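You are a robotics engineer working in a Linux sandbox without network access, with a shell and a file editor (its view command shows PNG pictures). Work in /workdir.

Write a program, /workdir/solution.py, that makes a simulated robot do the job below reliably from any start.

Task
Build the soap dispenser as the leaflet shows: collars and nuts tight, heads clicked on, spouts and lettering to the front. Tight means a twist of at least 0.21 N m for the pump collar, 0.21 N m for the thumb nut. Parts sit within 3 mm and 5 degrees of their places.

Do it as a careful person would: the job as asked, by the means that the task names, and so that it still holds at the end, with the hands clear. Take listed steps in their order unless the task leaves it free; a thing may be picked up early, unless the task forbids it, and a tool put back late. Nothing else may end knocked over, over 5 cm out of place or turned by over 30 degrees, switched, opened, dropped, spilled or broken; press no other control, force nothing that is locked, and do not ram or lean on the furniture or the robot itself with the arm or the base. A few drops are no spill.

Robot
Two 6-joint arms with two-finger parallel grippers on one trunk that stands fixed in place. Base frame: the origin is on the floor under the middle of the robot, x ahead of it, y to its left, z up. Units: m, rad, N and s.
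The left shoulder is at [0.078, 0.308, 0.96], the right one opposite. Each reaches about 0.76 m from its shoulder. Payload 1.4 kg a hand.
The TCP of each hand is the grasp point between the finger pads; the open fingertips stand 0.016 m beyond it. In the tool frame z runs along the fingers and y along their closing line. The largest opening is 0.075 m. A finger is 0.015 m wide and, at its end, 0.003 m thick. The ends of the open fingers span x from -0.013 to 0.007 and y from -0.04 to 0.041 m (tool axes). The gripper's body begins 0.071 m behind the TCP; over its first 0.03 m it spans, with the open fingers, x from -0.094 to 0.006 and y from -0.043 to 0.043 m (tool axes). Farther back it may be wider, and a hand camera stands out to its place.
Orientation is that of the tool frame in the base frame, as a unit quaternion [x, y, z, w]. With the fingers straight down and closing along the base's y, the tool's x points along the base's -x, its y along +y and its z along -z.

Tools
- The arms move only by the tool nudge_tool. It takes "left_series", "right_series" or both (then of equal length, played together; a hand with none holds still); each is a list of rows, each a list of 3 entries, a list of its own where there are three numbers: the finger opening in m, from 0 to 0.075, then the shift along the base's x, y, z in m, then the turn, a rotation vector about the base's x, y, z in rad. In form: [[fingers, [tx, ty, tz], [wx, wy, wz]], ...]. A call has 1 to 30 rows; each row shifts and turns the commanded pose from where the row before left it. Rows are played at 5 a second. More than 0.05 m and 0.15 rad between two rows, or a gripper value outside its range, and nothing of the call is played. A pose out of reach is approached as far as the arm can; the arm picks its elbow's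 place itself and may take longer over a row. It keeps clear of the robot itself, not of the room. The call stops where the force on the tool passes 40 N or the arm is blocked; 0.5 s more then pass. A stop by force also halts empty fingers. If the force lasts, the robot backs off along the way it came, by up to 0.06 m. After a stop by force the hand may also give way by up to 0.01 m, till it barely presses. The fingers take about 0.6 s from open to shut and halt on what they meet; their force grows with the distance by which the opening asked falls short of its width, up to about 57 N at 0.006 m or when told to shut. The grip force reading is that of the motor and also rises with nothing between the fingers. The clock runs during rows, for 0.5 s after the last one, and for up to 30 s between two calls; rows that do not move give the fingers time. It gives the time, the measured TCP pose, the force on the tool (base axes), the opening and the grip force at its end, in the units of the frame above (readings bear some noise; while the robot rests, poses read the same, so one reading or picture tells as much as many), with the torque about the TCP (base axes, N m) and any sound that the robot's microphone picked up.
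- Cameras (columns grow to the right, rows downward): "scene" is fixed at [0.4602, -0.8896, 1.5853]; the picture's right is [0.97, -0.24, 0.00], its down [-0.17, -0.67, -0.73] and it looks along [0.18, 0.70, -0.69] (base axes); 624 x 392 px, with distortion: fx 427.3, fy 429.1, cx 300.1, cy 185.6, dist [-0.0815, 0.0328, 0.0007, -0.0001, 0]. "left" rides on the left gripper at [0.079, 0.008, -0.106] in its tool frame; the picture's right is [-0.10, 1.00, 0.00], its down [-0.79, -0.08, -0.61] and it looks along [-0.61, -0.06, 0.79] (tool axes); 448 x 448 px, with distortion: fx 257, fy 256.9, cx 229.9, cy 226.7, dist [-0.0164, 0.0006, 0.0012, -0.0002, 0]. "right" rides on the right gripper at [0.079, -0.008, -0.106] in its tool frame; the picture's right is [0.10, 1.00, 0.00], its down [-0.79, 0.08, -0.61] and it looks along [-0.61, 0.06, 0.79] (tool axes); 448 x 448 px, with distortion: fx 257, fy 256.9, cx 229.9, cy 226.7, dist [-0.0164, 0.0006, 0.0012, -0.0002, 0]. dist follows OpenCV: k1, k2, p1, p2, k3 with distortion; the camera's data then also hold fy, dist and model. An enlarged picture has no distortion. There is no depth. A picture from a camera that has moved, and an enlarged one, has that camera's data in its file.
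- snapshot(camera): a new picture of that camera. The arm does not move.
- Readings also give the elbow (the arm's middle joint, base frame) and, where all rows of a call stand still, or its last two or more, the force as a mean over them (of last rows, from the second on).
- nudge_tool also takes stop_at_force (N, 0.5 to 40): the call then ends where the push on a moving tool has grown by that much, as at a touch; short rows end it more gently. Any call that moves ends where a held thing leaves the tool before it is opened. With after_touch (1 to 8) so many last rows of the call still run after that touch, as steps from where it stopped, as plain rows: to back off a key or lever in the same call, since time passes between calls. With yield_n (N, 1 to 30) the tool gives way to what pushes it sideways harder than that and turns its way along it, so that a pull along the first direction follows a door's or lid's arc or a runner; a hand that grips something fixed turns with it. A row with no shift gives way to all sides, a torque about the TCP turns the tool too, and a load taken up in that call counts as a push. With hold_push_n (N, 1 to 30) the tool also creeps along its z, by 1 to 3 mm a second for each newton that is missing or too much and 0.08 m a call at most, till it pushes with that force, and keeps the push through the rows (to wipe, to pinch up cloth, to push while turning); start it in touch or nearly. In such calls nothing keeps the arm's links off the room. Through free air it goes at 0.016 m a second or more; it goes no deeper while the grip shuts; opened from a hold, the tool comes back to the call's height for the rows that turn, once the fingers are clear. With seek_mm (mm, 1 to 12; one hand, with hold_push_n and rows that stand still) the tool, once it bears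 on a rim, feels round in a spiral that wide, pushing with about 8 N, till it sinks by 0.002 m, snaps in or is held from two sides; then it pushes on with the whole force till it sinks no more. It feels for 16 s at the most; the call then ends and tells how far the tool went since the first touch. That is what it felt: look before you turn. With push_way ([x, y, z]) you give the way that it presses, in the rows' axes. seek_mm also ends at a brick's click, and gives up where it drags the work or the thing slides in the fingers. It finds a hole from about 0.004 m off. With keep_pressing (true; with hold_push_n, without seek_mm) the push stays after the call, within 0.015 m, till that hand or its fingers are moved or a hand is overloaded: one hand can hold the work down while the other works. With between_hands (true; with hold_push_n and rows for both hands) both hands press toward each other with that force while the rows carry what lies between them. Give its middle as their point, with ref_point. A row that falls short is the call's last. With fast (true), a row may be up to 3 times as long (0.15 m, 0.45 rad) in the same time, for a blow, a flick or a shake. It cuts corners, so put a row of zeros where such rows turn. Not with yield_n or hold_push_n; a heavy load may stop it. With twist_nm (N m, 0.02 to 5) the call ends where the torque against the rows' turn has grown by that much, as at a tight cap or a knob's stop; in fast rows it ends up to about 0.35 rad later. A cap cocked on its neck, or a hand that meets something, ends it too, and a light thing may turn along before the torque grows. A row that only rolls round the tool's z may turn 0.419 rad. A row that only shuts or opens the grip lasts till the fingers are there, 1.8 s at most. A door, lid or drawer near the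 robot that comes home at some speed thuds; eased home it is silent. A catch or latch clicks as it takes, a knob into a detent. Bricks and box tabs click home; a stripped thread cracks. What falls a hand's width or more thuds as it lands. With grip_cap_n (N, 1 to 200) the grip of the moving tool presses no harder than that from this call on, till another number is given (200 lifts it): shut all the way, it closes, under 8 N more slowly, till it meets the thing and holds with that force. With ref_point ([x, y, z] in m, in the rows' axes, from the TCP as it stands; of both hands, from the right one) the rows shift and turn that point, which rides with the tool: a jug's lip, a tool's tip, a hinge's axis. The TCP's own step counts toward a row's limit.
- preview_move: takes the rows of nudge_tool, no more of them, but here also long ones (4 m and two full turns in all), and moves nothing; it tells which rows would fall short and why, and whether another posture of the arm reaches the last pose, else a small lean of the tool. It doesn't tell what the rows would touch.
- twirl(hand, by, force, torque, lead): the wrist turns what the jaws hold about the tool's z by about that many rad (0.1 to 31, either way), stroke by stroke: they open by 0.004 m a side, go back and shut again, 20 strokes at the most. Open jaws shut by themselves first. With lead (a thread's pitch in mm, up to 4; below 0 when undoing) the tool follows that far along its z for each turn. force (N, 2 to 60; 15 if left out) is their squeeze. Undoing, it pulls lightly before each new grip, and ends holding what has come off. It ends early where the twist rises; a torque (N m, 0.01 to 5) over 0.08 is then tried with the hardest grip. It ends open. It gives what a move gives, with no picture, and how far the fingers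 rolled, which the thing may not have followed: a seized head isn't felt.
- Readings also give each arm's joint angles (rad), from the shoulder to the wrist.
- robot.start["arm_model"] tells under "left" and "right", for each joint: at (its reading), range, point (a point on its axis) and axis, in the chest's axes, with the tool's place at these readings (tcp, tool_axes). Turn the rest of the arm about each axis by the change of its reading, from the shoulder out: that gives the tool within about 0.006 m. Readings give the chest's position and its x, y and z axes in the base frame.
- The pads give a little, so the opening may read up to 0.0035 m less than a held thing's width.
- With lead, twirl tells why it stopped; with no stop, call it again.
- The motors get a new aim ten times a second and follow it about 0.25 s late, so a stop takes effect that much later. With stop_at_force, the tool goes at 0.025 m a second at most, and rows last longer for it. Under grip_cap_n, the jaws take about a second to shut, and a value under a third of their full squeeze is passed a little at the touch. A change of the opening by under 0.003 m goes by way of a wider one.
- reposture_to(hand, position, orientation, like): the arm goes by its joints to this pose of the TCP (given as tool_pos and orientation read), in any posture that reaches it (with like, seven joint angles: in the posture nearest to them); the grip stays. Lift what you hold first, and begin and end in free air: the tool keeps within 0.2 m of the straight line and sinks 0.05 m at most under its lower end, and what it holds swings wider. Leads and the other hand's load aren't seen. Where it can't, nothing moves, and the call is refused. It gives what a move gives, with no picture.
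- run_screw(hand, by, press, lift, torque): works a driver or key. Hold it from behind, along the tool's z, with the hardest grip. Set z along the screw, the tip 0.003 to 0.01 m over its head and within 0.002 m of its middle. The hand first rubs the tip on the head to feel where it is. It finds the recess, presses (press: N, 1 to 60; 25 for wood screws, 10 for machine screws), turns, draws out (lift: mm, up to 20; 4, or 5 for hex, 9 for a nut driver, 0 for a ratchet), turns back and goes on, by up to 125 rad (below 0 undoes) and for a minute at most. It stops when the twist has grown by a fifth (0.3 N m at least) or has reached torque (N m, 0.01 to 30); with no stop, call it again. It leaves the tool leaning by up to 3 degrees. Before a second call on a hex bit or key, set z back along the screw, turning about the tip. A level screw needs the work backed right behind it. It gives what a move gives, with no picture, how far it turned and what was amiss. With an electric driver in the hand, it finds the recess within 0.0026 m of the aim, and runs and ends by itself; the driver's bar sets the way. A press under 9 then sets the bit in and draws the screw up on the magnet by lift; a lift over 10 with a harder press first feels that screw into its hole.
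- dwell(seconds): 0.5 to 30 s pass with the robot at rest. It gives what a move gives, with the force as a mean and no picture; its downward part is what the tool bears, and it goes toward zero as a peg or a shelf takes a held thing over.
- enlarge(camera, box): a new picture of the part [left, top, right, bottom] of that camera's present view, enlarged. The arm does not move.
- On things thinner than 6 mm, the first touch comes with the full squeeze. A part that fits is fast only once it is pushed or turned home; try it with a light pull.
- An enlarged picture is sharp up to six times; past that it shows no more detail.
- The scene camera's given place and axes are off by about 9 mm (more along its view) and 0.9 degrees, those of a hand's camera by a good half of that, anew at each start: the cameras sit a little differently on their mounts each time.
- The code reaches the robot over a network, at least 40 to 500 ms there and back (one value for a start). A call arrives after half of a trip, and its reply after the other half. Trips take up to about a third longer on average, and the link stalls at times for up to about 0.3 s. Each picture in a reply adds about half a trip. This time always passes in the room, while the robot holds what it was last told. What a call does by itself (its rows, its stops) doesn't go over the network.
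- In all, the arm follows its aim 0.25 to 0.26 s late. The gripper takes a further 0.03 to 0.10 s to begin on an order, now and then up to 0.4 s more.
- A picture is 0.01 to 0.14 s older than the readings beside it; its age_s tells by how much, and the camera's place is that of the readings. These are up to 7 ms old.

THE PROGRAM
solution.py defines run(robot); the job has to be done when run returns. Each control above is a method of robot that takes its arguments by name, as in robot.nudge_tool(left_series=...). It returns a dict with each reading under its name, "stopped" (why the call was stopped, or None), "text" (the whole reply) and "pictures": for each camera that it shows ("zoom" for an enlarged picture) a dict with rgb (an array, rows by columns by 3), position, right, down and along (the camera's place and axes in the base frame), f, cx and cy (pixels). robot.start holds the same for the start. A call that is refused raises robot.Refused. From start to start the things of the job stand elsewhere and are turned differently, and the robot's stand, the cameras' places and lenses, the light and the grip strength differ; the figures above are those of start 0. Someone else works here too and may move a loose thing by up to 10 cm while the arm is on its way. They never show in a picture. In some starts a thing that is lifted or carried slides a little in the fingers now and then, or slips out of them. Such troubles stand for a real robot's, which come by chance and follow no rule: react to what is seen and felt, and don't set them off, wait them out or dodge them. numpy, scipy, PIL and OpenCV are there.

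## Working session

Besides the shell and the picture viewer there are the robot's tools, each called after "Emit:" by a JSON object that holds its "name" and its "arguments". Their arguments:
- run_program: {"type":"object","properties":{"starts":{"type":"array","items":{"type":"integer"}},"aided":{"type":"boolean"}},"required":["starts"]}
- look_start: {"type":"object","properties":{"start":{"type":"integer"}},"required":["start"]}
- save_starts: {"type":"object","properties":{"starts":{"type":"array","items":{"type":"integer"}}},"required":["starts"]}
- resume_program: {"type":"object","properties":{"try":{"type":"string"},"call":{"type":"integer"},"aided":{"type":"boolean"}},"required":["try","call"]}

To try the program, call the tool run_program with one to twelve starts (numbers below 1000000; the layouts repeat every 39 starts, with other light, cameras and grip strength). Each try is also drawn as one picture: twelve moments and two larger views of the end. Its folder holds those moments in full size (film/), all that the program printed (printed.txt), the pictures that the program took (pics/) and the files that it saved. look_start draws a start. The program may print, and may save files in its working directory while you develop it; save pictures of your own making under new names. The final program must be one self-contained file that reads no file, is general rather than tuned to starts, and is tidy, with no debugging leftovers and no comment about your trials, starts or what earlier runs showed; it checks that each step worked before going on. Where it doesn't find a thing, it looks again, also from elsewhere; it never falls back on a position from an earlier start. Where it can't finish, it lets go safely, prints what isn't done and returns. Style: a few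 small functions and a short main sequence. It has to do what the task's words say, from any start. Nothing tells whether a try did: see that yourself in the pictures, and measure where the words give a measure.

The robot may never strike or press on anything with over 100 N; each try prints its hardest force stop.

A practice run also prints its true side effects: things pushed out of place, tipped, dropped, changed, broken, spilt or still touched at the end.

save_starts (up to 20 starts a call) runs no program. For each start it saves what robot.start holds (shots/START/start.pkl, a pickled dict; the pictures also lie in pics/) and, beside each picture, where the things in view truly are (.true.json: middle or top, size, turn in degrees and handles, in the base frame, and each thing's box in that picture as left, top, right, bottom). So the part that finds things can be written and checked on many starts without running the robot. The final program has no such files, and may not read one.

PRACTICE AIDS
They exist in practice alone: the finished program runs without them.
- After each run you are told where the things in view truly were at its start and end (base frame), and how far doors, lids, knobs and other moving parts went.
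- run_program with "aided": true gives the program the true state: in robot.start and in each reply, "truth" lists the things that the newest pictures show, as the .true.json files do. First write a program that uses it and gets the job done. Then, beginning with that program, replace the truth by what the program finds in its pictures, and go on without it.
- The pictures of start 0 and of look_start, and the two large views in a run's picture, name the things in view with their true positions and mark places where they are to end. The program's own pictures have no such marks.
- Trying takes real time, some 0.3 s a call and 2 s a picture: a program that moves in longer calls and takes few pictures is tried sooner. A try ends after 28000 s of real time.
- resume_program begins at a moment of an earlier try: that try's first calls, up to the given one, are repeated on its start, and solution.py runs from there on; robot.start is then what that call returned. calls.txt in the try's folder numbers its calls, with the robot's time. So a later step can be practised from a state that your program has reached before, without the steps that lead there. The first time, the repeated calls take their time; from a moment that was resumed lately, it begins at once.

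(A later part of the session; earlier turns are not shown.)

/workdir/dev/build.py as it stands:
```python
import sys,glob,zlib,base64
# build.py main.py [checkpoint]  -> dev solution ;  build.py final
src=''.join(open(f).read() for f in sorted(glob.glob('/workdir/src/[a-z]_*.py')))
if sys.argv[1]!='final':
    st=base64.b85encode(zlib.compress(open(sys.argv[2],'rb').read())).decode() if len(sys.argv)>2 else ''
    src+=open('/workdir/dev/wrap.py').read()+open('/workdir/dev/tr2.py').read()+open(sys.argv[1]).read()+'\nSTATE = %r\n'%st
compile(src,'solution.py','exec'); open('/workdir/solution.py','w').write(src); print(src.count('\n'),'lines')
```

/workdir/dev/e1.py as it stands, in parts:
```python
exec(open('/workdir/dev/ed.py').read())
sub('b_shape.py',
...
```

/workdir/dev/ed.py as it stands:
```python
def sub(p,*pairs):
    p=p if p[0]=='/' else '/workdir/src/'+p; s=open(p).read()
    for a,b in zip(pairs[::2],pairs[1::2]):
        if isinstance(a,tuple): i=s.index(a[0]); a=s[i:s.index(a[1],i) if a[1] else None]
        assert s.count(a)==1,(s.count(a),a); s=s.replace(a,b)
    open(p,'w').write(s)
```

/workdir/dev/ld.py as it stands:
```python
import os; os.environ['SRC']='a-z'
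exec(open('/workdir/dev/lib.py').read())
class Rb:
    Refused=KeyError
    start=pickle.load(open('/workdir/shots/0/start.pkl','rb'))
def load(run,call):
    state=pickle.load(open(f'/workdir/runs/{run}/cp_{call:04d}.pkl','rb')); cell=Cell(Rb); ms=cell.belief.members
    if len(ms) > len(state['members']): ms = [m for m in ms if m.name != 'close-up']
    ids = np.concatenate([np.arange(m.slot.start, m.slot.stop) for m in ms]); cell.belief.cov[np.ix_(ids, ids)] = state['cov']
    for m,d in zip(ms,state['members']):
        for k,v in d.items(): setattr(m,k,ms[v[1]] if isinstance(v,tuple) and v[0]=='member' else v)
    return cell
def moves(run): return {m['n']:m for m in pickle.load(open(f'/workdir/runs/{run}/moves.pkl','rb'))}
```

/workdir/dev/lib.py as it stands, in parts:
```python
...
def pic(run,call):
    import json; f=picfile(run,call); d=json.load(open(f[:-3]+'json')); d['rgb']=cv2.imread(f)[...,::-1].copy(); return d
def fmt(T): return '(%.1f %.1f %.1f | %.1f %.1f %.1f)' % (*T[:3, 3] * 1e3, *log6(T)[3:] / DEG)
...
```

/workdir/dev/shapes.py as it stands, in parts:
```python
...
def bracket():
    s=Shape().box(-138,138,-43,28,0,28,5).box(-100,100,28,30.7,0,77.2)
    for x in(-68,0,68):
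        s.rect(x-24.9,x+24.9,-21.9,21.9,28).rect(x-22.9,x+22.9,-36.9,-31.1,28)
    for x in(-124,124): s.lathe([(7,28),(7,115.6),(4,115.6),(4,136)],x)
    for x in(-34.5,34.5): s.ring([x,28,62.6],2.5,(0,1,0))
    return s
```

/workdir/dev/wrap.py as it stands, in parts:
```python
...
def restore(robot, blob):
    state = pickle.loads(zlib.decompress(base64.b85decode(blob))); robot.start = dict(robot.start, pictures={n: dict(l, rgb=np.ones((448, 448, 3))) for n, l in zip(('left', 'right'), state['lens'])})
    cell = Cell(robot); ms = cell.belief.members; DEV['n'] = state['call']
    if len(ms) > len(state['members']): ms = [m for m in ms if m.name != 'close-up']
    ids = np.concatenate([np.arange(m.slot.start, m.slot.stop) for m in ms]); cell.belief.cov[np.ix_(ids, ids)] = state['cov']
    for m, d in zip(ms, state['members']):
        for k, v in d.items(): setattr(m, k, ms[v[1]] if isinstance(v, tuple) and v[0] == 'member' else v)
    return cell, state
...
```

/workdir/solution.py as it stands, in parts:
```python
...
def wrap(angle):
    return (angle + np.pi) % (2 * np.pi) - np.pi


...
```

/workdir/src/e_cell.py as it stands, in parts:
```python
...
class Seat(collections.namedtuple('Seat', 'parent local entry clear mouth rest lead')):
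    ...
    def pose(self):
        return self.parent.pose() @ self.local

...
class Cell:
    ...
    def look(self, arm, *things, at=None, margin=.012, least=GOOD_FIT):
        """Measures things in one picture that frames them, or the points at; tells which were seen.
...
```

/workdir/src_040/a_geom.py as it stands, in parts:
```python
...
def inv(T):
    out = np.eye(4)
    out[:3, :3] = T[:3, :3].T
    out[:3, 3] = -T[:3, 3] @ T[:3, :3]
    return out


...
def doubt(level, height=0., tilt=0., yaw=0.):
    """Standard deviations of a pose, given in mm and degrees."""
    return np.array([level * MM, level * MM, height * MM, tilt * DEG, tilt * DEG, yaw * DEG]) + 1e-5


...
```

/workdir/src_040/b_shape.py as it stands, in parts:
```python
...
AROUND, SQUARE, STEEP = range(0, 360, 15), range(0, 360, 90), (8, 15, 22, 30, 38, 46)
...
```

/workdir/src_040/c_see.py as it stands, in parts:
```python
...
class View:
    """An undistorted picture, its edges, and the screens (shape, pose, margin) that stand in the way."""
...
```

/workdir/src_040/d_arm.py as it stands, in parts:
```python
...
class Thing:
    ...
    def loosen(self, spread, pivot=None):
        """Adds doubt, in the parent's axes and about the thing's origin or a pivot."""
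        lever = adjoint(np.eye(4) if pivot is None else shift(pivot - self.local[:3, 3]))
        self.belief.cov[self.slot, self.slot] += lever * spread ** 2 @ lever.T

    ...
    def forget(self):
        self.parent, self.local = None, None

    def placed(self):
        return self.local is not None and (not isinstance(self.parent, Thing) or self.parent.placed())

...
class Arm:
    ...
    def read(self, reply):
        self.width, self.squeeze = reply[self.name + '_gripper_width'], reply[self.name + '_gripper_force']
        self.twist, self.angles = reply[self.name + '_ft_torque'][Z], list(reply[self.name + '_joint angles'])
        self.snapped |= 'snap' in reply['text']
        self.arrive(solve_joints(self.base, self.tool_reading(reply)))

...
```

```bash
cd /workdir; grep -n "SQUARE" src/*.py; cat > dev/t4.py <<'E'
exec(open('/workdir/dev/ld.py').read())
import glob
from PIL import Image
def vw(run,n,a):
    g=np.array(Image.open(f"runs/{run}/pics/000_{a}.png").convert('RGB'))[370:440,160:300].mean((0,1)); return View(pic(run,n),g.mean()/g)
run='040_start60'; cp=max(c for c in (int(f[-8:-4]) for f in glob.glob(f'runs/{run}/cp_*')) if c<1198)
cell=load(run,cp); F=pickle.load(open(f'runs/{run}/fits.pkl','rb')); f=[f for f in F if f['pic']==1198][0]; M=moves(run)
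for arm in cell.arms:
    m=[M[k] for k in sorted(M) if k<=1198 and M[k]['arm']==arm.name][-1]; print(arm.name,m['n'])
arm=cell.right; arm.width=.028
cell.bracket.local=arm.camera.pose()@f['exp']; cell.bracket.loosen(doubt(2,1.5,.3,.5)); arm.photograph=lambda *a:vw(run,1198,'right')
for t in cell.things:
    if t.placed() and t is not cell.bracket and not (t.parent is cell.bracket or t.parent in cell.refills): t.forget()
before=inv(arm.camera.pose())@cell.bracket.pose()
print(cell.look(arm,cell.bracket,cell.collars[2],cell.bar),fmt(inv(before)@inv(arm.camera.pose())@cell.bracket.pose()), cell.look(arm,cell.bracket))
E
timeout 60 python3 dev/t4.py
```

```text
src/b_shape.py:167:AROUND, SQUARE, STEEP = range(0, 360, 15), range(0, 360, 90), (8, 15, 22, 30, 38, 46)Traceback (most recent call last):
  File "/workdir/dev/t4.py", line 7, in <module>
    cell=load(run,cp); F=pickle.load(open(f'runs/{run}/fits.pkl','rb')); f=[f for f in F if f['pic']==1198][0]; M=moves(run)
  File "<string>", line 11, in load
ValueError: The truth value of an array with more than one element is ambiguous. Use a.any() or a.all()
```

```bash
cd /workdir; python3 - <<'E'
exec(open('/workdir/dev/ed.py').read())
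sub('b_shape.py','AROUND, SQUARE, STEEP = range(0, 360, 15), range(0, 360, 90), (8','AROUND, STEEP = range(0, 360, 15), (8')
sub('/workdir/dev/ld.py',"isinstance(v,tuple) and v[0]=='member'","isinstance(v,tuple) and isinstance(v[0],str)")
sub('/workdir/dev/wrap.py',"isinstance(v, tuple) and v[0] == 'member'","isinstance(v, tuple) and isinstance(v[0], str)")
E
timeout 60 python3 dev/t4.py; python3 dev/build.py final; cp -r src src_041; cp solution.py solution_041.py; python3 -c "import solution"
```

```text
left 1196
right 1194
[True, True, True] (-0.7 0.9 0.6 | 0.1 -0.2 0.4) [True]
2349 lines
```

Emit:
{"name": "run_program", "arguments": {"starts": [138,122,84,85,87,88,89,91,92,93], "aided": false}}

```text
start 138: the program ran to its end; ended at 2691 s after 1626 calls; force stops 0; side effects: none; picture: runs/041_start138/film.png
truly, at the start (base frame, m): dispenser bracket middle [0.5, 0.006, 0.818], turned -91.0 degrees; shampoo plate middle [0.516, 0.358, 0.773], turned -86.0 degrees; shampoo refill middle [0.413, 0.149, 0.812], turned -6.0 degrees; pump insert middle [0.645, -0.223, 0.831], turned -90.0 degrees; conditioner refill middle [0.624, 0.438, 0.82], turned -152.0 degrees; pump insert middle [0.645, -0.285, 0.831], turned -90.0 degrees; body wash plate middle [0.509, 0.448, 0.773], turned -86.0 degrees; body wash refill middle [0.75, 0.263, 0.812], turned 71.0 degrees; pump insert middle [0.645, -0.347, 0.831], turned -90.0 degrees; lock bar middle [0.441, 0.352, 0.77], turned -86.0 degrees; pump collar middle [0.578, -0.215, 0.766], turned -90.0 degrees; pump head middle [0.507, -0.215, 0.768], turned -90.0 degrees; pump collar middle [0.578, -0.285, 0.766], turned -90.0 degrees; pump head middle [0.507, -0.285, 0.768], turned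 -90.0 degrees; pump collar middle [0.578, -0.355, 0.766], turned -90.0 degrees; pump head middle [0.507, -0.355, 0.768], turned -90.0 degrees
truly, at the end (base frame, m): dispenser bracket middle [0.471, 0.01, 0.818], turned -79.0 degrees; shampoo plate middle [0.432, 0.071, 0.78], turned -79.0 degrees; shampoo refill middle [0.464, 0.078, 0.817], turned -79.0 degrees; pump insert middle [0.478, 0.011, 0.836], turned -67.0 degrees; conditioner plate middle [0.444, 0.004, 0.78], turned -79.0 degrees; conditioner refill middle [0.477, 0.011, 0.817], turned 101.0 degrees; pump insert middle [0.464, 0.078, 0.836], turned -48.0 degrees; body wash plate middle [0.456, -0.063, 0.78], turned -79.0 degrees; body wash refill middle [0.49, -0.055, 0.817], turned 101.0 degrees; pump insert middle [0.491, -0.055, 0.836], turned -64.0 degrees; lock bar middle [0.477, 0.011, 0.868], turned 101.0 degrees; pump collar middle [0.49, -0.055, 0.875], turned -83.0 degrees; pump head middle [0.465, 0.009, 0.907], turned -79.0 degrees; pump collar middle [0.477, 0.011, 0.875], turned -57.0 degrees; pump head middle [0.478, -0.058, 0.907], turned -80.0 degrees; pump collar middle [0.464, 0.078, 0.875], turned -59.0 degrees

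start 122: the program ran to its end; ended at 2543 s after 1487 calls; force stops 0; side effects: none; picture: runs/041_start122/film.png
truly, at the start (base frame, m): dispenser bracket middle [0.421, -0.101, 0.818], turned -163.0 degrees; shampoo plate middle [0.418, 0.308, 0.773], turned -90.0 degrees; shampoo refill middle [0.651, 0.15, 0.812], turned -28.0 degrees; pump insert middle [0.545, -0.273, 0.831], turned -90.0 degrees; conditioner plate middle [0.418, 0.218, 0.773], turned -90.0 degrees; conditioner refill middle [0.601, 0.246, 0.812], turned -35.0 degrees; pump insert middle [0.545, -0.335, 0.831], turned -90.0 degrees; body wash plate middle [0.418, 0.398, 0.773], turned -90.0 degrees; body wash refill middle [0.332, 0.065, 0.812], turned -120.0 degrees; pump insert middle [0.545, -0.397, 0.831], turned -90.0 degrees; lock bar middle [0.343, 0.308, 0.77], turned -90.0 degrees; pump collar middle [0.478, -0.265, 0.766], turned -90.0 degrees; pump head middle [0.407, -0.265, 0.768], turned -90.0 degrees; pump collar middle [0.478, -0.335, 0.766], turned -90.0 degrees; pump head middle [0.407, -0.335, 0.768], turned -90.0 degrees; pump collar middle [0.478, -0.405, 0.766], turned -90.0 degrees
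truly, at the end (base frame, m): dispenser bracket middle [0.407, -0.011, 0.818], turned -92.0 degrees; shampoo plate middle [0.38, 0.057, 0.78], turned -92.0 degrees; shampoo refill middle [0.415, 0.057, 0.817], turned -93.0 degrees; conditioner plate middle [0.379, -0.01, 0.78], turned -92.0 degrees; conditioner refill middle [0.413, -0.011, 0.817], turned -93.0 degrees; pump insert middle [0.413, -0.01, 0.836], turned -50.0 degrees; body wash plate middle [0.376, -0.079, 0.78], turned -92.0 degrees; body wash refill middle [0.411, -0.079, 0.817], turned -92.0 degrees; pump insert middle [0.411, -0.079, 0.836], turned -46.0 degrees; lock bar middle [0.413, -0.011, 0.868], turned 88.0 degrees; pump collar middle [0.411, -0.079, 0.875], turned -73.0 degrees; pump head middle [0.398, -0.078, 0.907], turned -92.0 degrees; pump collar middle [0.415, 0.057, 0.875], turned -60.0 degrees; pump head middle [0.4, -0.01, 0.907], turned -93.0 degrees; pump collar middle [0.413, -0.011, 0.875], turned -62.0 degrees; pump head middle [0.402, 0.057, 0.907], turned -93.0 degrees

start 84: the program ran to its end; ended at 2056 s after 1439 calls; force stops 0; side effects: none; picture: runs/041_start84/film.png
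truly, at the start (base frame, m): dispenser bracket middle [0.57, -0.098, 0.818], turned -75.0 degrees; shampoo plate middle [0.528, 0.225, 0.773], turned -90.0 degrees; shampoo refill middle [0.444, -0.151, 0.812], turned 82.0 degrees; pump insert middle [0.645, -0.323, 0.831], turned -90.0 degrees; conditioner plate middle [0.528, 0.135, 0.773], turned -90.0 degrees; conditioner refill middle [0.534, 0.432, 0.812], turned 39.0 degrees; pump insert middle [0.645, -0.385, 0.831], turned -90.0 degrees; body wash plate middle [0.528, 0.315, 0.773], turned -90.0 degrees; body wash refill middle [0.754, 0.196, 0.812], turned -50.0 degrees; pump insert middle [0.645, -0.447, 0.831], turned -90.0 degrees; lock bar middle [0.453, 0.225, 0.77], turned -90.0 degrees; pump collar middle [0.578, -0.315, 0.766], turned -90.0 degrees; pump head middle [0.507, -0.315, 0.768], turned -90.0 degrees; pump collar middle [0.578, -0.385, 0.766], turned -90.0 degrees; pump head middle [0.507, -0.385, 0.768], turned -90.0 degrees; pump collar middle [0.578, -0.455, 0.766], turned -90.0 degrees
truly, at the end (base frame, m): dispenser bracket middle [0.435, -0.085, 0.818], turned -90.0 degrees; shampoo plate middle [0.406, -0.017, 0.78], turned -90.0 degrees; shampoo refill middle [0.44, -0.017, 0.817], turned 90.0 degrees; conditioner plate middle [0.407, -0.085, 0.78], turned -90.0 degrees; conditioner refill middle [0.441, -0.085, 0.817], turned -90.0 degrees; pump insert middle [0.441, -0.084, 0.836], turned -47.0 degrees; body wash plate middle [0.407, -0.154, 0.78], turned -90.0 degrees; body wash refill middle [0.442, -0.153, 0.817], turned -90.0 degrees; pump insert middle [0.442, -0.154, 0.836], turned -58.0 degrees; lock bar middle [0.441, -0.084, 0.868], turned -89.0 degrees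; pump collar middle [0.442, -0.153, 0.875], turned -90.0 degrees; pump head middle [0.429, -0.154, 0.907], turned -89.0 degrees; pump collar middle [0.441, -0.085, 0.875], turned -74.0 degrees; pump head middle [0.428, -0.016, 0.907], turned -90.0 degrees; pump collar middle [0.44, -0.017, 0.875], turned -76.0 degrees; pump head middle [0.428, -0.084, 0.907], turned -90.0 degrees

start 85: the program ran to its end; ended at 2367 s after 1546 calls; force stops 0; side effects: none; picture: runs/041_start85/film.png
truly, at the start (base frame, m): dispenser bracket middle [0.422, 0.017, 0.818], turned -96.0 degrees; shampoo plate middle [0.528, 0.325, 0.773], turned -90.0 degrees; shampoo refill middle [0.671, 0.514, 0.812], turned -140.0 degrees; pump insert middle [0.645, -0.223, 0.831], turned -90.0 degrees; conditioner plate middle [0.528, 0.235, 0.773], turned -90.0 degrees; conditioner refill middle [0.75, 0.229, 0.812], turned -111.0 degrees; pump insert middle [0.645, -0.285, 0.831], turned -90.0 degrees; body wash plate middle [0.528, 0.415, 0.773], turned -90.0 degrees; body wash refill middle [0.764, 0.37, 0.812], turned -4.0 degrees; pump insert middle [0.645, -0.347, 0.831], turned -90.0 degrees; lock bar middle [0.453, 0.325, 0.77], turned -90.0 degrees; pump collar middle [0.578, -0.215, 0.766], turned -90.0 degrees; pump head middle [0.507, -0.215, 0.768], turned -90.0 degrees; pump collar middle [0.578, -0.285, 0.766], turned -90.0 degrees; pump head middle [0.507, -0.285, 0.768], turned -90.0 degrees; pump collar middle [0.578, -0.355, 0.766], turned -90.0 degrees
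truly, at the end (base frame, m): dispenser bracket middle [0.422, 0.017, 0.818], turned -96.0 degrees; shampoo plate middle [0.402, 0.086, 0.78], turned -96.0 degrees; shampoo refill middle [0.436, 0.084, 0.817], turned 84.0 degrees; pump insert middle [0.429, 0.017, 0.836], turned -70.0 degrees; conditioner plate middle [0.394, 0.019, 0.78], turned -96.0 degrees; conditioner refill middle [0.428, 0.016, 0.817], turned -96.0 degrees; body wash plate middle [0.387, -0.048, 0.78], turned -96.0 degrees; body wash refill middle [0.421, -0.051, 0.817], turned -96.0 degrees; pump insert middle [0.422, -0.051, 0.836], turned -51.0 degrees; lock bar middle [0.427, 0.016, 0.868], turned 84.0 degrees; pump collar middle [0.428, 0.016, 0.875], turned -67.0 degrees; pump head middle [0.416, 0.018, 0.907], turned -98.0 degrees; pump collar middle [0.421, -0.051, 0.875], turned -71.0 degrees; pump head middle [0.422, 0.085, 0.907], turned -96.0 degrees; pump collar middle [0.436, 0.084, 0.875], turned -64.0 degrees; pump head middle [0.409, -0.049, 0.907], turned -96.0 degrees

start 87: the program ran to its end; ended at 1325 s after 926 calls; force stops 1, the hardest at 40 N; side effects: none; picture: runs/041_start87/film.png
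truly, at the start (base frame, m): dispenser bracket middle [0.422, -0.02, 0.818], turned 27.0 degrees; shampoo plate middle [0.428, 0.325, 0.773], turned -90.0 degrees; shampoo refill middle [0.544, 0.291, 0.82], turned -52.0 degrees; pump insert middle [0.545, -0.223, 0.831], turned -90.0 degrees; conditioner plate middle [0.428, 0.235, 0.773], turned -90.0 degrees; conditioner refill middle [0.385, 0.512, 0.812], turned 12.0 degrees; pump insert middle [0.545, -0.285, 0.831], turned -90.0 degrees; body wash plate middle [0.428, 0.415, 0.773], turned -90.0 degrees; body wash refill middle [0.649, 0.197, 0.812], turned 156.0 degrees; pump insert middle [0.545, -0.347, 0.831], turned -90.0 degrees; lock bar middle [0.353, 0.325, 0.77], turned -90.0 degrees; pump collar middle [0.478, -0.215, 0.766], turned -90.0 degrees; pump head middle [0.407, -0.215, 0.768], turned -90.0 degrees; pump collar middle [0.478, -0.285, 0.766], turned -90.0 degrees; pump head middle [0.407, -0.285, 0.768], turned -90.0 degrees; pump collar middle [0.478, -0.355, 0.766], turned -90.0 degrees
truly, at the end (base frame, m): dispenser bracket middle [0.395, 0.0, 0.818], turned -92.0 degrees; shampoo plate middle [0.37, 0.069, 0.78], turned -92.0 degrees; shampoo refill middle [0.403, 0.068, 0.817], turned -93.0 degrees; pump insert middle [0.404, 0.067, 0.836], turned -64.0 degrees; conditioner plate middle [0.367, 0.001, 0.78], turned -92.0 degrees; conditioner refill middle [0.401, 0.0, 0.817], turned -93.0 degrees; pump insert middle [0.401, 0.0, 0.836], turned -50.0 degrees; body wash plate middle [0.365, -0.068, 0.78], turned -92.0 degrees; body wash refill middle [0.399, -0.068, 0.817], turned 88.0 degrees; pump insert middle [0.399, -0.068, 0.836], turned -62.0 degrees; lock bar middle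 [0.353, 0.325, 0.77], turned -90.0 degrees; pump collar middle [0.401, 0.0, 0.875], turned -82.0 degrees; pump head middle [0.427, -0.21, 0.768], turned -93.0 degrees; pump collar middle [0.569, -0.219, 0.766], turned -92.0 degrees; pump head middle [0.424, -0.28, 0.768], turned -92.0 degrees; pump collar middle [0.403, 0.068, 0.875], turned -60.0 degrees
Stopped, as no grip brings the collar 3 to its place. Not done: collar 3, lock bar, nut 1, nut 2, head 1, head 2, head 3

start 88: the program ran to its end; ended at 485 s after 348 calls; force stops 0; side effects: none; picture: runs/041_start88/film.png
truly, at the start (base frame, m): dispenser bracket middle [0.404, -0.077, 0.818], turned -106.0 degrees; shampoo plate middle [0.478, 0.225, 0.773], turned -90.0 degrees; shampoo refill middle [0.54, 0.186, 0.82], turned 48.0 degrees; pump insert middle [0.595, -0.323, 0.831], turned -90.0 degrees; conditioner plate middle [0.478, 0.135, 0.773], turned -90.0 degrees; conditioner refill middle [0.7, 0.342, 0.812], turned -32.0 degrees; pump insert middle [0.595, -0.385, 0.831], turned -90.0 degrees; body wash plate middle [0.478, 0.315, 0.773], turned -90.0 degrees; body wash refill middle [0.652, 0.243, 0.812], turned 165.0 degrees; pump insert middle [0.595, -0.447, 0.831], turned -90.0 degrees; lock bar middle [0.403, 0.225, 0.77], turned -90.0 degrees; pump collar middle [0.528, -0.315, 0.766], turned -90.0 degrees; pump head middle [0.457, -0.315, 0.768], turned -90.0 degrees; pump collar middle [0.528, -0.385, 0.766], turned -90.0 degrees; pump head middle [0.457, -0.385, 0.768], turned -90.0 degrees; pump collar middle [0.528, -0.455, 0.766], turned -90.0 degrees
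truly, at the end (base frame, m): dispenser bracket middle [0.404, -0.077, 0.818], turned -106.0 degrees; shampoo plate middle [0.395, -0.004, 0.78], turned -106.0 degrees; shampoo refill middle [0.54, 0.186, 0.82], turned 48.0 degrees; pump insert middle [0.595, -0.323, 0.831], turned -90.0 degrees; conditioner plate middle [0.376, -0.069, 0.78], turned -106.0 degrees; conditioner refill middle [0.7, 0.342, 0.812], turned -32.0 degrees; pump insert middle [0.595, -0.385, 0.831], turned -90.0 degrees; body wash plate middle [0.359, -0.136, 0.78], turned -106.0 degrees; body wash refill middle [0.722, 0.069, 0.771], turned -92.0 degrees; pump insert middle [0.595, -0.447, 0.831], turned -90.0 degrees; lock bar middle [0.403, 0.225, 0.77], turned -90.0 degrees; pump collar middle [0.528, -0.315, 0.766], turned -90.0 degrees; pump head middle [0.457, -0.315, 0.768], turned -90.0 degrees; pump collar middle [0.528, -0.385, 0.766], turned -90.0 degrees; pump head middle [0.457, -0.385, 0.768], turned -90.0 degrees; pump collar middle [0.528, -0.455, 0.766], turned -90.0 degrees
Stopped, as no grip brings the orange refill to its place. Not done: orange refill, purple refill, green refill, insert 1, insert 2, insert 3, collar 1, collar 2, collar 3, lock bar, nut 1, nut 2, head 1, head 2, head 3

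start 89: the program ran to its end; ended at 2315 s after 1541 calls; force stops 0; side effects: none; picture: runs/041_start89/film.png
truly, at the start (base frame, m): dispenser bracket middle [0.529, -0.079, 0.818], turned -83.0 degrees; shampoo plate middle [0.472, 0.232, 0.773], turned -90.0 degrees; shampoo refill middle [0.424, -0.058, 0.812], turned -122.0 degrees; pump insert middle [0.595, -0.323, 0.831], turned -90.0 degrees; conditioner plate middle [0.472, 0.142, 0.773], turned -90.0 degrees; conditioner refill middle [0.53, 0.438, 0.774], turned -91.0 degrees; pump insert middle [0.595, -0.385, 0.831], turned -90.0 degrees; body wash plate middle [0.472, 0.322, 0.773], turned -90.0 degrees; body wash refill middle [0.698, 0.165, 0.812], turned -12.0 degrees; pump insert middle [0.595, -0.447, 0.831], turned -90.0 degrees; lock bar middle [0.397, 0.232, 0.77], turned -90.0 degrees; pump collar middle [0.528, -0.315, 0.766], turned -90.0 degrees; pump head middle [0.457, -0.315, 0.768], turned -90.0 degrees; pump collar middle [0.528, -0.385, 0.766], turned -90.0 degrees; pump head middle [0.457, -0.385, 0.768], turned -90.0 degrees; pump collar middle [0.528, -0.455, 0.766], turned -90.0 degrees
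truly, at the end (base frame, m): dispenser bracket middle [0.393, -0.074, 0.818], turned -90.0 degrees; shampoo plate middle [0.365, -0.007, 0.78], turned -91.0 degrees; conditioner plate middle [0.364, -0.074, 0.78], turned -90.0 degrees; conditioner refill middle [0.399, -0.074, 0.817], turned 90.0 degrees; pump insert middle [0.399, -0.074, 0.836], turned -46.0 degrees; body wash plate middle [0.364, -0.142, 0.78], turned -90.0 degrees; body wash refill middle [0.399, -0.142, 0.817], turned -90.0 degrees; pump insert middle [0.399, -0.141, 0.836], turned -47.0 degrees; lock bar middle [0.398, -0.073, 0.868], turned -90.0 degrees; pump collar middle [0.399, -0.142, 0.875], turned -75.0 degrees; pump head middle [0.386, -0.074, 0.907], turned -90.0 degrees; pump collar middle [0.399, -0.074, 0.875], turned -73.0 degrees; pump head middle [0.386, -0.141, 0.907], turned -90.0 degrees; pump collar middle [0.399, -0.006, 0.875], turned -59.0 degrees; pump head middle [0.386, -0.005, 0.907], turned -91.0 degrees; thumb nut middle [0.398, -0.198, 0.879], turned -89.0 degrees

start 91: the program ran to its end; ended at 2666 s after 1680 calls; force stops 0; side effects: none; picture: runs/041_start91/film.png
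truly, at the start (base frame, m): dispenser bracket middle [0.531, -0.07, 0.818], turned -30.0 degrees; shampoo plate middle [0.522, 0.299, 0.773], turned -91.0 degrees; shampoo refill middle [0.454, 0.091, 0.812], turned -28.0 degrees; pump insert middle [0.645, -0.273, 0.831], turned -90.0 degrees; conditioner refill middle [0.743, 0.203, 0.812], turned -4.0 degrees; pump insert middle [0.645, -0.335, 0.831], turned -90.0 degrees; body wash plate middle [0.524, 0.389, 0.773], turned -91.0 degrees; body wash refill middle [0.575, 0.353, 0.82], turned -81.0 degrees; pump insert middle [0.645, -0.397, 0.831], turned -90.0 degrees; lock bar middle [0.447, 0.3, 0.77], turned -91.0 degrees; pump collar middle [0.578, -0.265, 0.766], turned -90.0 degrees; pump head middle [0.507, -0.265, 0.768], turned -90.0 degrees; pump collar middle [0.578, -0.335, 0.766], turned -90.0 degrees; pump head middle [0.507, -0.335, 0.768], turned -90.0 degrees; pump collar middle [0.578, -0.405, 0.766], turned -90.0 degrees; pump head middle [0.507, -0.405, 0.768], turned -90.0 degrees
truly, at the end (base frame, m): dispenser bracket middle [0.452, -0.028, 0.818], turned -85.0 degrees; shampoo plate middle [0.419, 0.038, 0.78], turned -85.0 degrees; shampoo refill middle [0.453, 0.04, 0.817], turned -85.0 degrees; conditioner refill middle [0.457, -0.028, 0.817], turned -85.0 degrees; pump insert middle [0.457, -0.027, 0.836], turned -56.0 degrees; body wash plate middle [0.429, -0.099, 0.78], turned -85.0 degrees; body wash refill middle [0.464, -0.095, 0.817], turned -85.0 degrees; pump insert middle [0.465, -0.095, 0.836], turned -53.0 degrees; lock bar middle [0.458, -0.029, 0.868], turned 95.0 degrees; pump collar middle [0.464, -0.095, 0.875], turned -68.0 degrees; pump head middle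 [0.452, -0.096, 0.907], turned -86.0 degrees; pump collar middle [0.457, -0.028, 0.875], turned -71.0 degrees; pump head middle [0.444, -0.028, 0.908], turned -85.0 degrees; thumb nut middle [0.468, -0.152, 0.879], turned -79.0 degrees; bottle board middle [0.532, 0.299, 0.759], turned -91.0 degrees; wall socket switch middle [0.519, 0.691, 1.076], turned to 0.0 degrees (shut 0.0, open 14.0)
truly, parts that move: wall socket switch turns from 0 (shut) to 14 (open) degrees: 0 at the start, 0 to 0 on the way, 0 at the end

start 92: the program ran to its end; ended at 2823 s after 1503 calls; force stops 0; side effects: none; picture: runs/041_start92/film.png
truly, at the start (base frame, m): dispenser bracket middle [0.431, -0.037, 0.818], turned 32.0 degrees; shampoo plate middle [0.428, 0.268, 0.773], turned -91.0 degrees; shampoo refill middle [0.626, 0.358, 0.812], turned -13.0 degrees; pump insert middle [0.545, -0.273, 0.831], turned -90.0 degrees; conditioner plate middle [0.426, 0.178, 0.773], turned -91.0 degrees; conditioner refill middle [0.627, 0.196, 0.812], turned -40.0 degrees; pump insert middle [0.545, -0.335, 0.831], turned -90.0 degrees; body wash plate middle [0.429, 0.358, 0.773], turned -91.0 degrees; body wash refill middle [0.639, 0.468, 0.812], turned -162.0 degrees; pump insert middle [0.545, -0.397, 0.831], turned -90.0 degrees; lock bar middle [0.353, 0.269, 0.77], turned -91.0 degrees; pump collar middle [0.478, -0.265, 0.766], turned -90.0 degrees; pump head middle [0.407, -0.265, 0.768], turned -90.0 degrees; pump collar middle [0.478, -0.335, 0.766], turned -90.0 degrees; pump head middle [0.407, -0.335, 0.768], turned -90.0 degrees; pump collar middle [0.478, -0.405, 0.766], turned -90.0 degrees
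truly, at the end (base frame, m): dispenser bracket middle [0.393, -0.033, 0.818], turned -93.0 degrees; shampoo plate middle [0.369, 0.036, 0.78], turned -93.0 degrees; shampoo refill middle [0.403, 0.035, 0.817], turned -93.0 degrees; conditioner plate middle [0.365, -0.032, 0.78], turned -94.0 degrees; conditioner refill middle [0.399, -0.033, 0.817], turned -93.0 degrees; pump insert middle [0.4, -0.033, 0.836], turned -50.0 degrees; body wash plate middle [0.36, -0.1, 0.78], turned -93.0 degrees; body wash refill middle [0.395, -0.101, 0.817], turned 86.0 degrees; pump insert middle [0.394, -0.101, 0.836], turned -52.0 degrees; lock bar middle [0.399, -0.032, 0.868], turned -94.0 degrees; pump collar middle [0.395, -0.101, 0.875], turned -74.0 degrees; pump head middle [0.381, -0.1, 0.907], turned -93.0 degrees; pump collar middle [0.399, -0.033, 0.875], turned -59.0 degrees; pump head middle [0.387, -0.032, 0.907], turned -94.0 degrees; thumb nut middle [0.392, -0.157, 0.879], turned -66.0 degrees; wall socket switch middle [0.419, 0.691, 1.076], turned to 0.0 degrees (shut 0.0, open 14.0)
truly, parts that move: wall socket switch turns from 0 (shut) to 14 (open) degrees: 0 at the start, 0 to 0 on the way, 0 at the end

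start 93: the program ran to its end; ended at 2618 s after 1481 calls; force stops 0; side effects: none; picture: runs/041_start93/film.png
truly, at the start (base frame, m): dispenser bracket middle [0.444, 0.054, 0.818], turned -75.0 degrees; shampoo plate middle [0.428, 0.375, 0.773], turned -90.0 degrees; shampoo refill middle [0.525, 0.498, 0.82], turned 164.0 degrees; pump insert middle [0.545, -0.173, 0.831], turned -90.0 degrees; conditioner plate middle [0.428, 0.285, 0.773], turned -90.0 degrees; conditioner refill middle [0.293, 0.463, 0.812], turned -89.0 degrees; pump insert middle [0.545, -0.235, 0.831], turned -90.0 degrees; body wash plate middle [0.428, 0.465, 0.773], turned -90.0 degrees; body wash refill middle [0.328, 0.126, 0.812], turned 179.0 degrees; pump insert middle [0.545, -0.297, 0.831], turned -90.0 degrees; lock bar middle [0.353, 0.375, 0.77], turned -90.0 degrees; pump collar middle [0.478, -0.165, 0.766], turned -90.0 degrees; pump head middle [0.407, -0.165, 0.768], turned -90.0 degrees; pump collar middle [0.478, -0.235, 0.766], turned -90.0 degrees; pump head middle [0.407, -0.235, 0.768], turned -90.0 degrees; pump collar middle [0.478, -0.305, 0.766], turned -90.0 degrees
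truly, at the end (base frame, m): dispenser bracket middle [0.407, 0.041, 0.818], turned -91.0 degrees; shampoo plate middle [0.381, 0.109, 0.78], turned -91.0 degrees; shampoo refill middle [0.415, 0.109, 0.817], turned 89.0 degrees; pump insert middle [0.416, 0.109, 0.836], turned -64.0 degrees; conditioner plate middle [0.379, 0.041, 0.78], turned -91.0 degrees; conditioner refill middle [0.413, 0.041, 0.817], turned 89.0 degrees; pump insert middle [0.414, 0.041, 0.836], turned -61.0 degrees; body wash plate middle [0.377, -0.027, 0.78], turned -91.0 degrees; body wash refill middle [0.412, -0.027, 0.817], turned 88.0 degrees; pump insert middle [0.411, -0.027, 0.836], turned -46.0 degrees; lock bar middle [0.412, 0.04, 0.868], turned 89.0 degrees; pump collar middle [0.415, 0.109, 0.875], turned -55.0 degrees; pump head middle [0.401, 0.042, 0.908], turned -93.0 degrees; pump collar middle [0.412, -0.027, 0.875], turned -61.0 degrees; pump head middle [0.403, 0.11, 0.907], turned -93.0 degrees; pump collar middle [0.413, 0.041, 0.875], turned -59.0 degrees
```

```bash
cd /workdir; ls runs/041_start87 | head; grep -n -i "stop\|thud" runs/041_start87/calls.txt | cut -c1-220 | head; echo; grep -n -i "stop\|thud" runs/041_start88/calls.txt | cut -c1-220| head; tail -45 runs/041_start88/calls.txt | cut -c1-170
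```

```text
calls.txt
film
film.png
pics
printed.txt
solution.py

304 418.1 s reposture_to
305 418.9 s nudge_tool
306 419.7 s reposture_to
307 422.8 s nudge_tool
308 422.9 s enlarge
309 426.2 s nudge_tool
310 426.4 s enlarge
311 430.2 s reposture_to
312 431.7 s nudge_tool
313 432.5 s reposture_to
314 433.3 s reposture_to
315 434.1 s nudge_tool
316 434.9 s reposture_to
317 438.0 s nudge_tool
318 438.1 s enlarge
319 441.4 s nudge_tool
320 441.6 s enlarge
321 445.5 s reposture_to
322 446.5 s nudge_tool
323 447.3 s reposture_to
324 448.1 s reposture_to
325 448.9 s nudge_tool
326 449.8 s reposture_to
327 452.9 s nudge_tool
328 453.0 s enlarge
329 456.3 s nudge_tool
330 456.4 s enlarge
331 460.9 s reposture_to
332 461.9 s nudge_tool
333 462.7 s reposture_to
334 463.5 s reposture_to
335 464.3 s nudge_tool
336 465.1 s reposture_to
337 468.2 s nudge_tool
338 468.3 s enlarge
339 471.6 s nudge_tool
340 471.7 s enlarge
341 475.5 s reposture_to
342 476.8 s nudge_tool
343 477.7 s reposture_to
344 481.3 s nudge_tool
345 482.1 s reposture_to
346 482.9 s nudge_tool
347 483.8 s reposture_to
348 485.2 s nudge_tool
```

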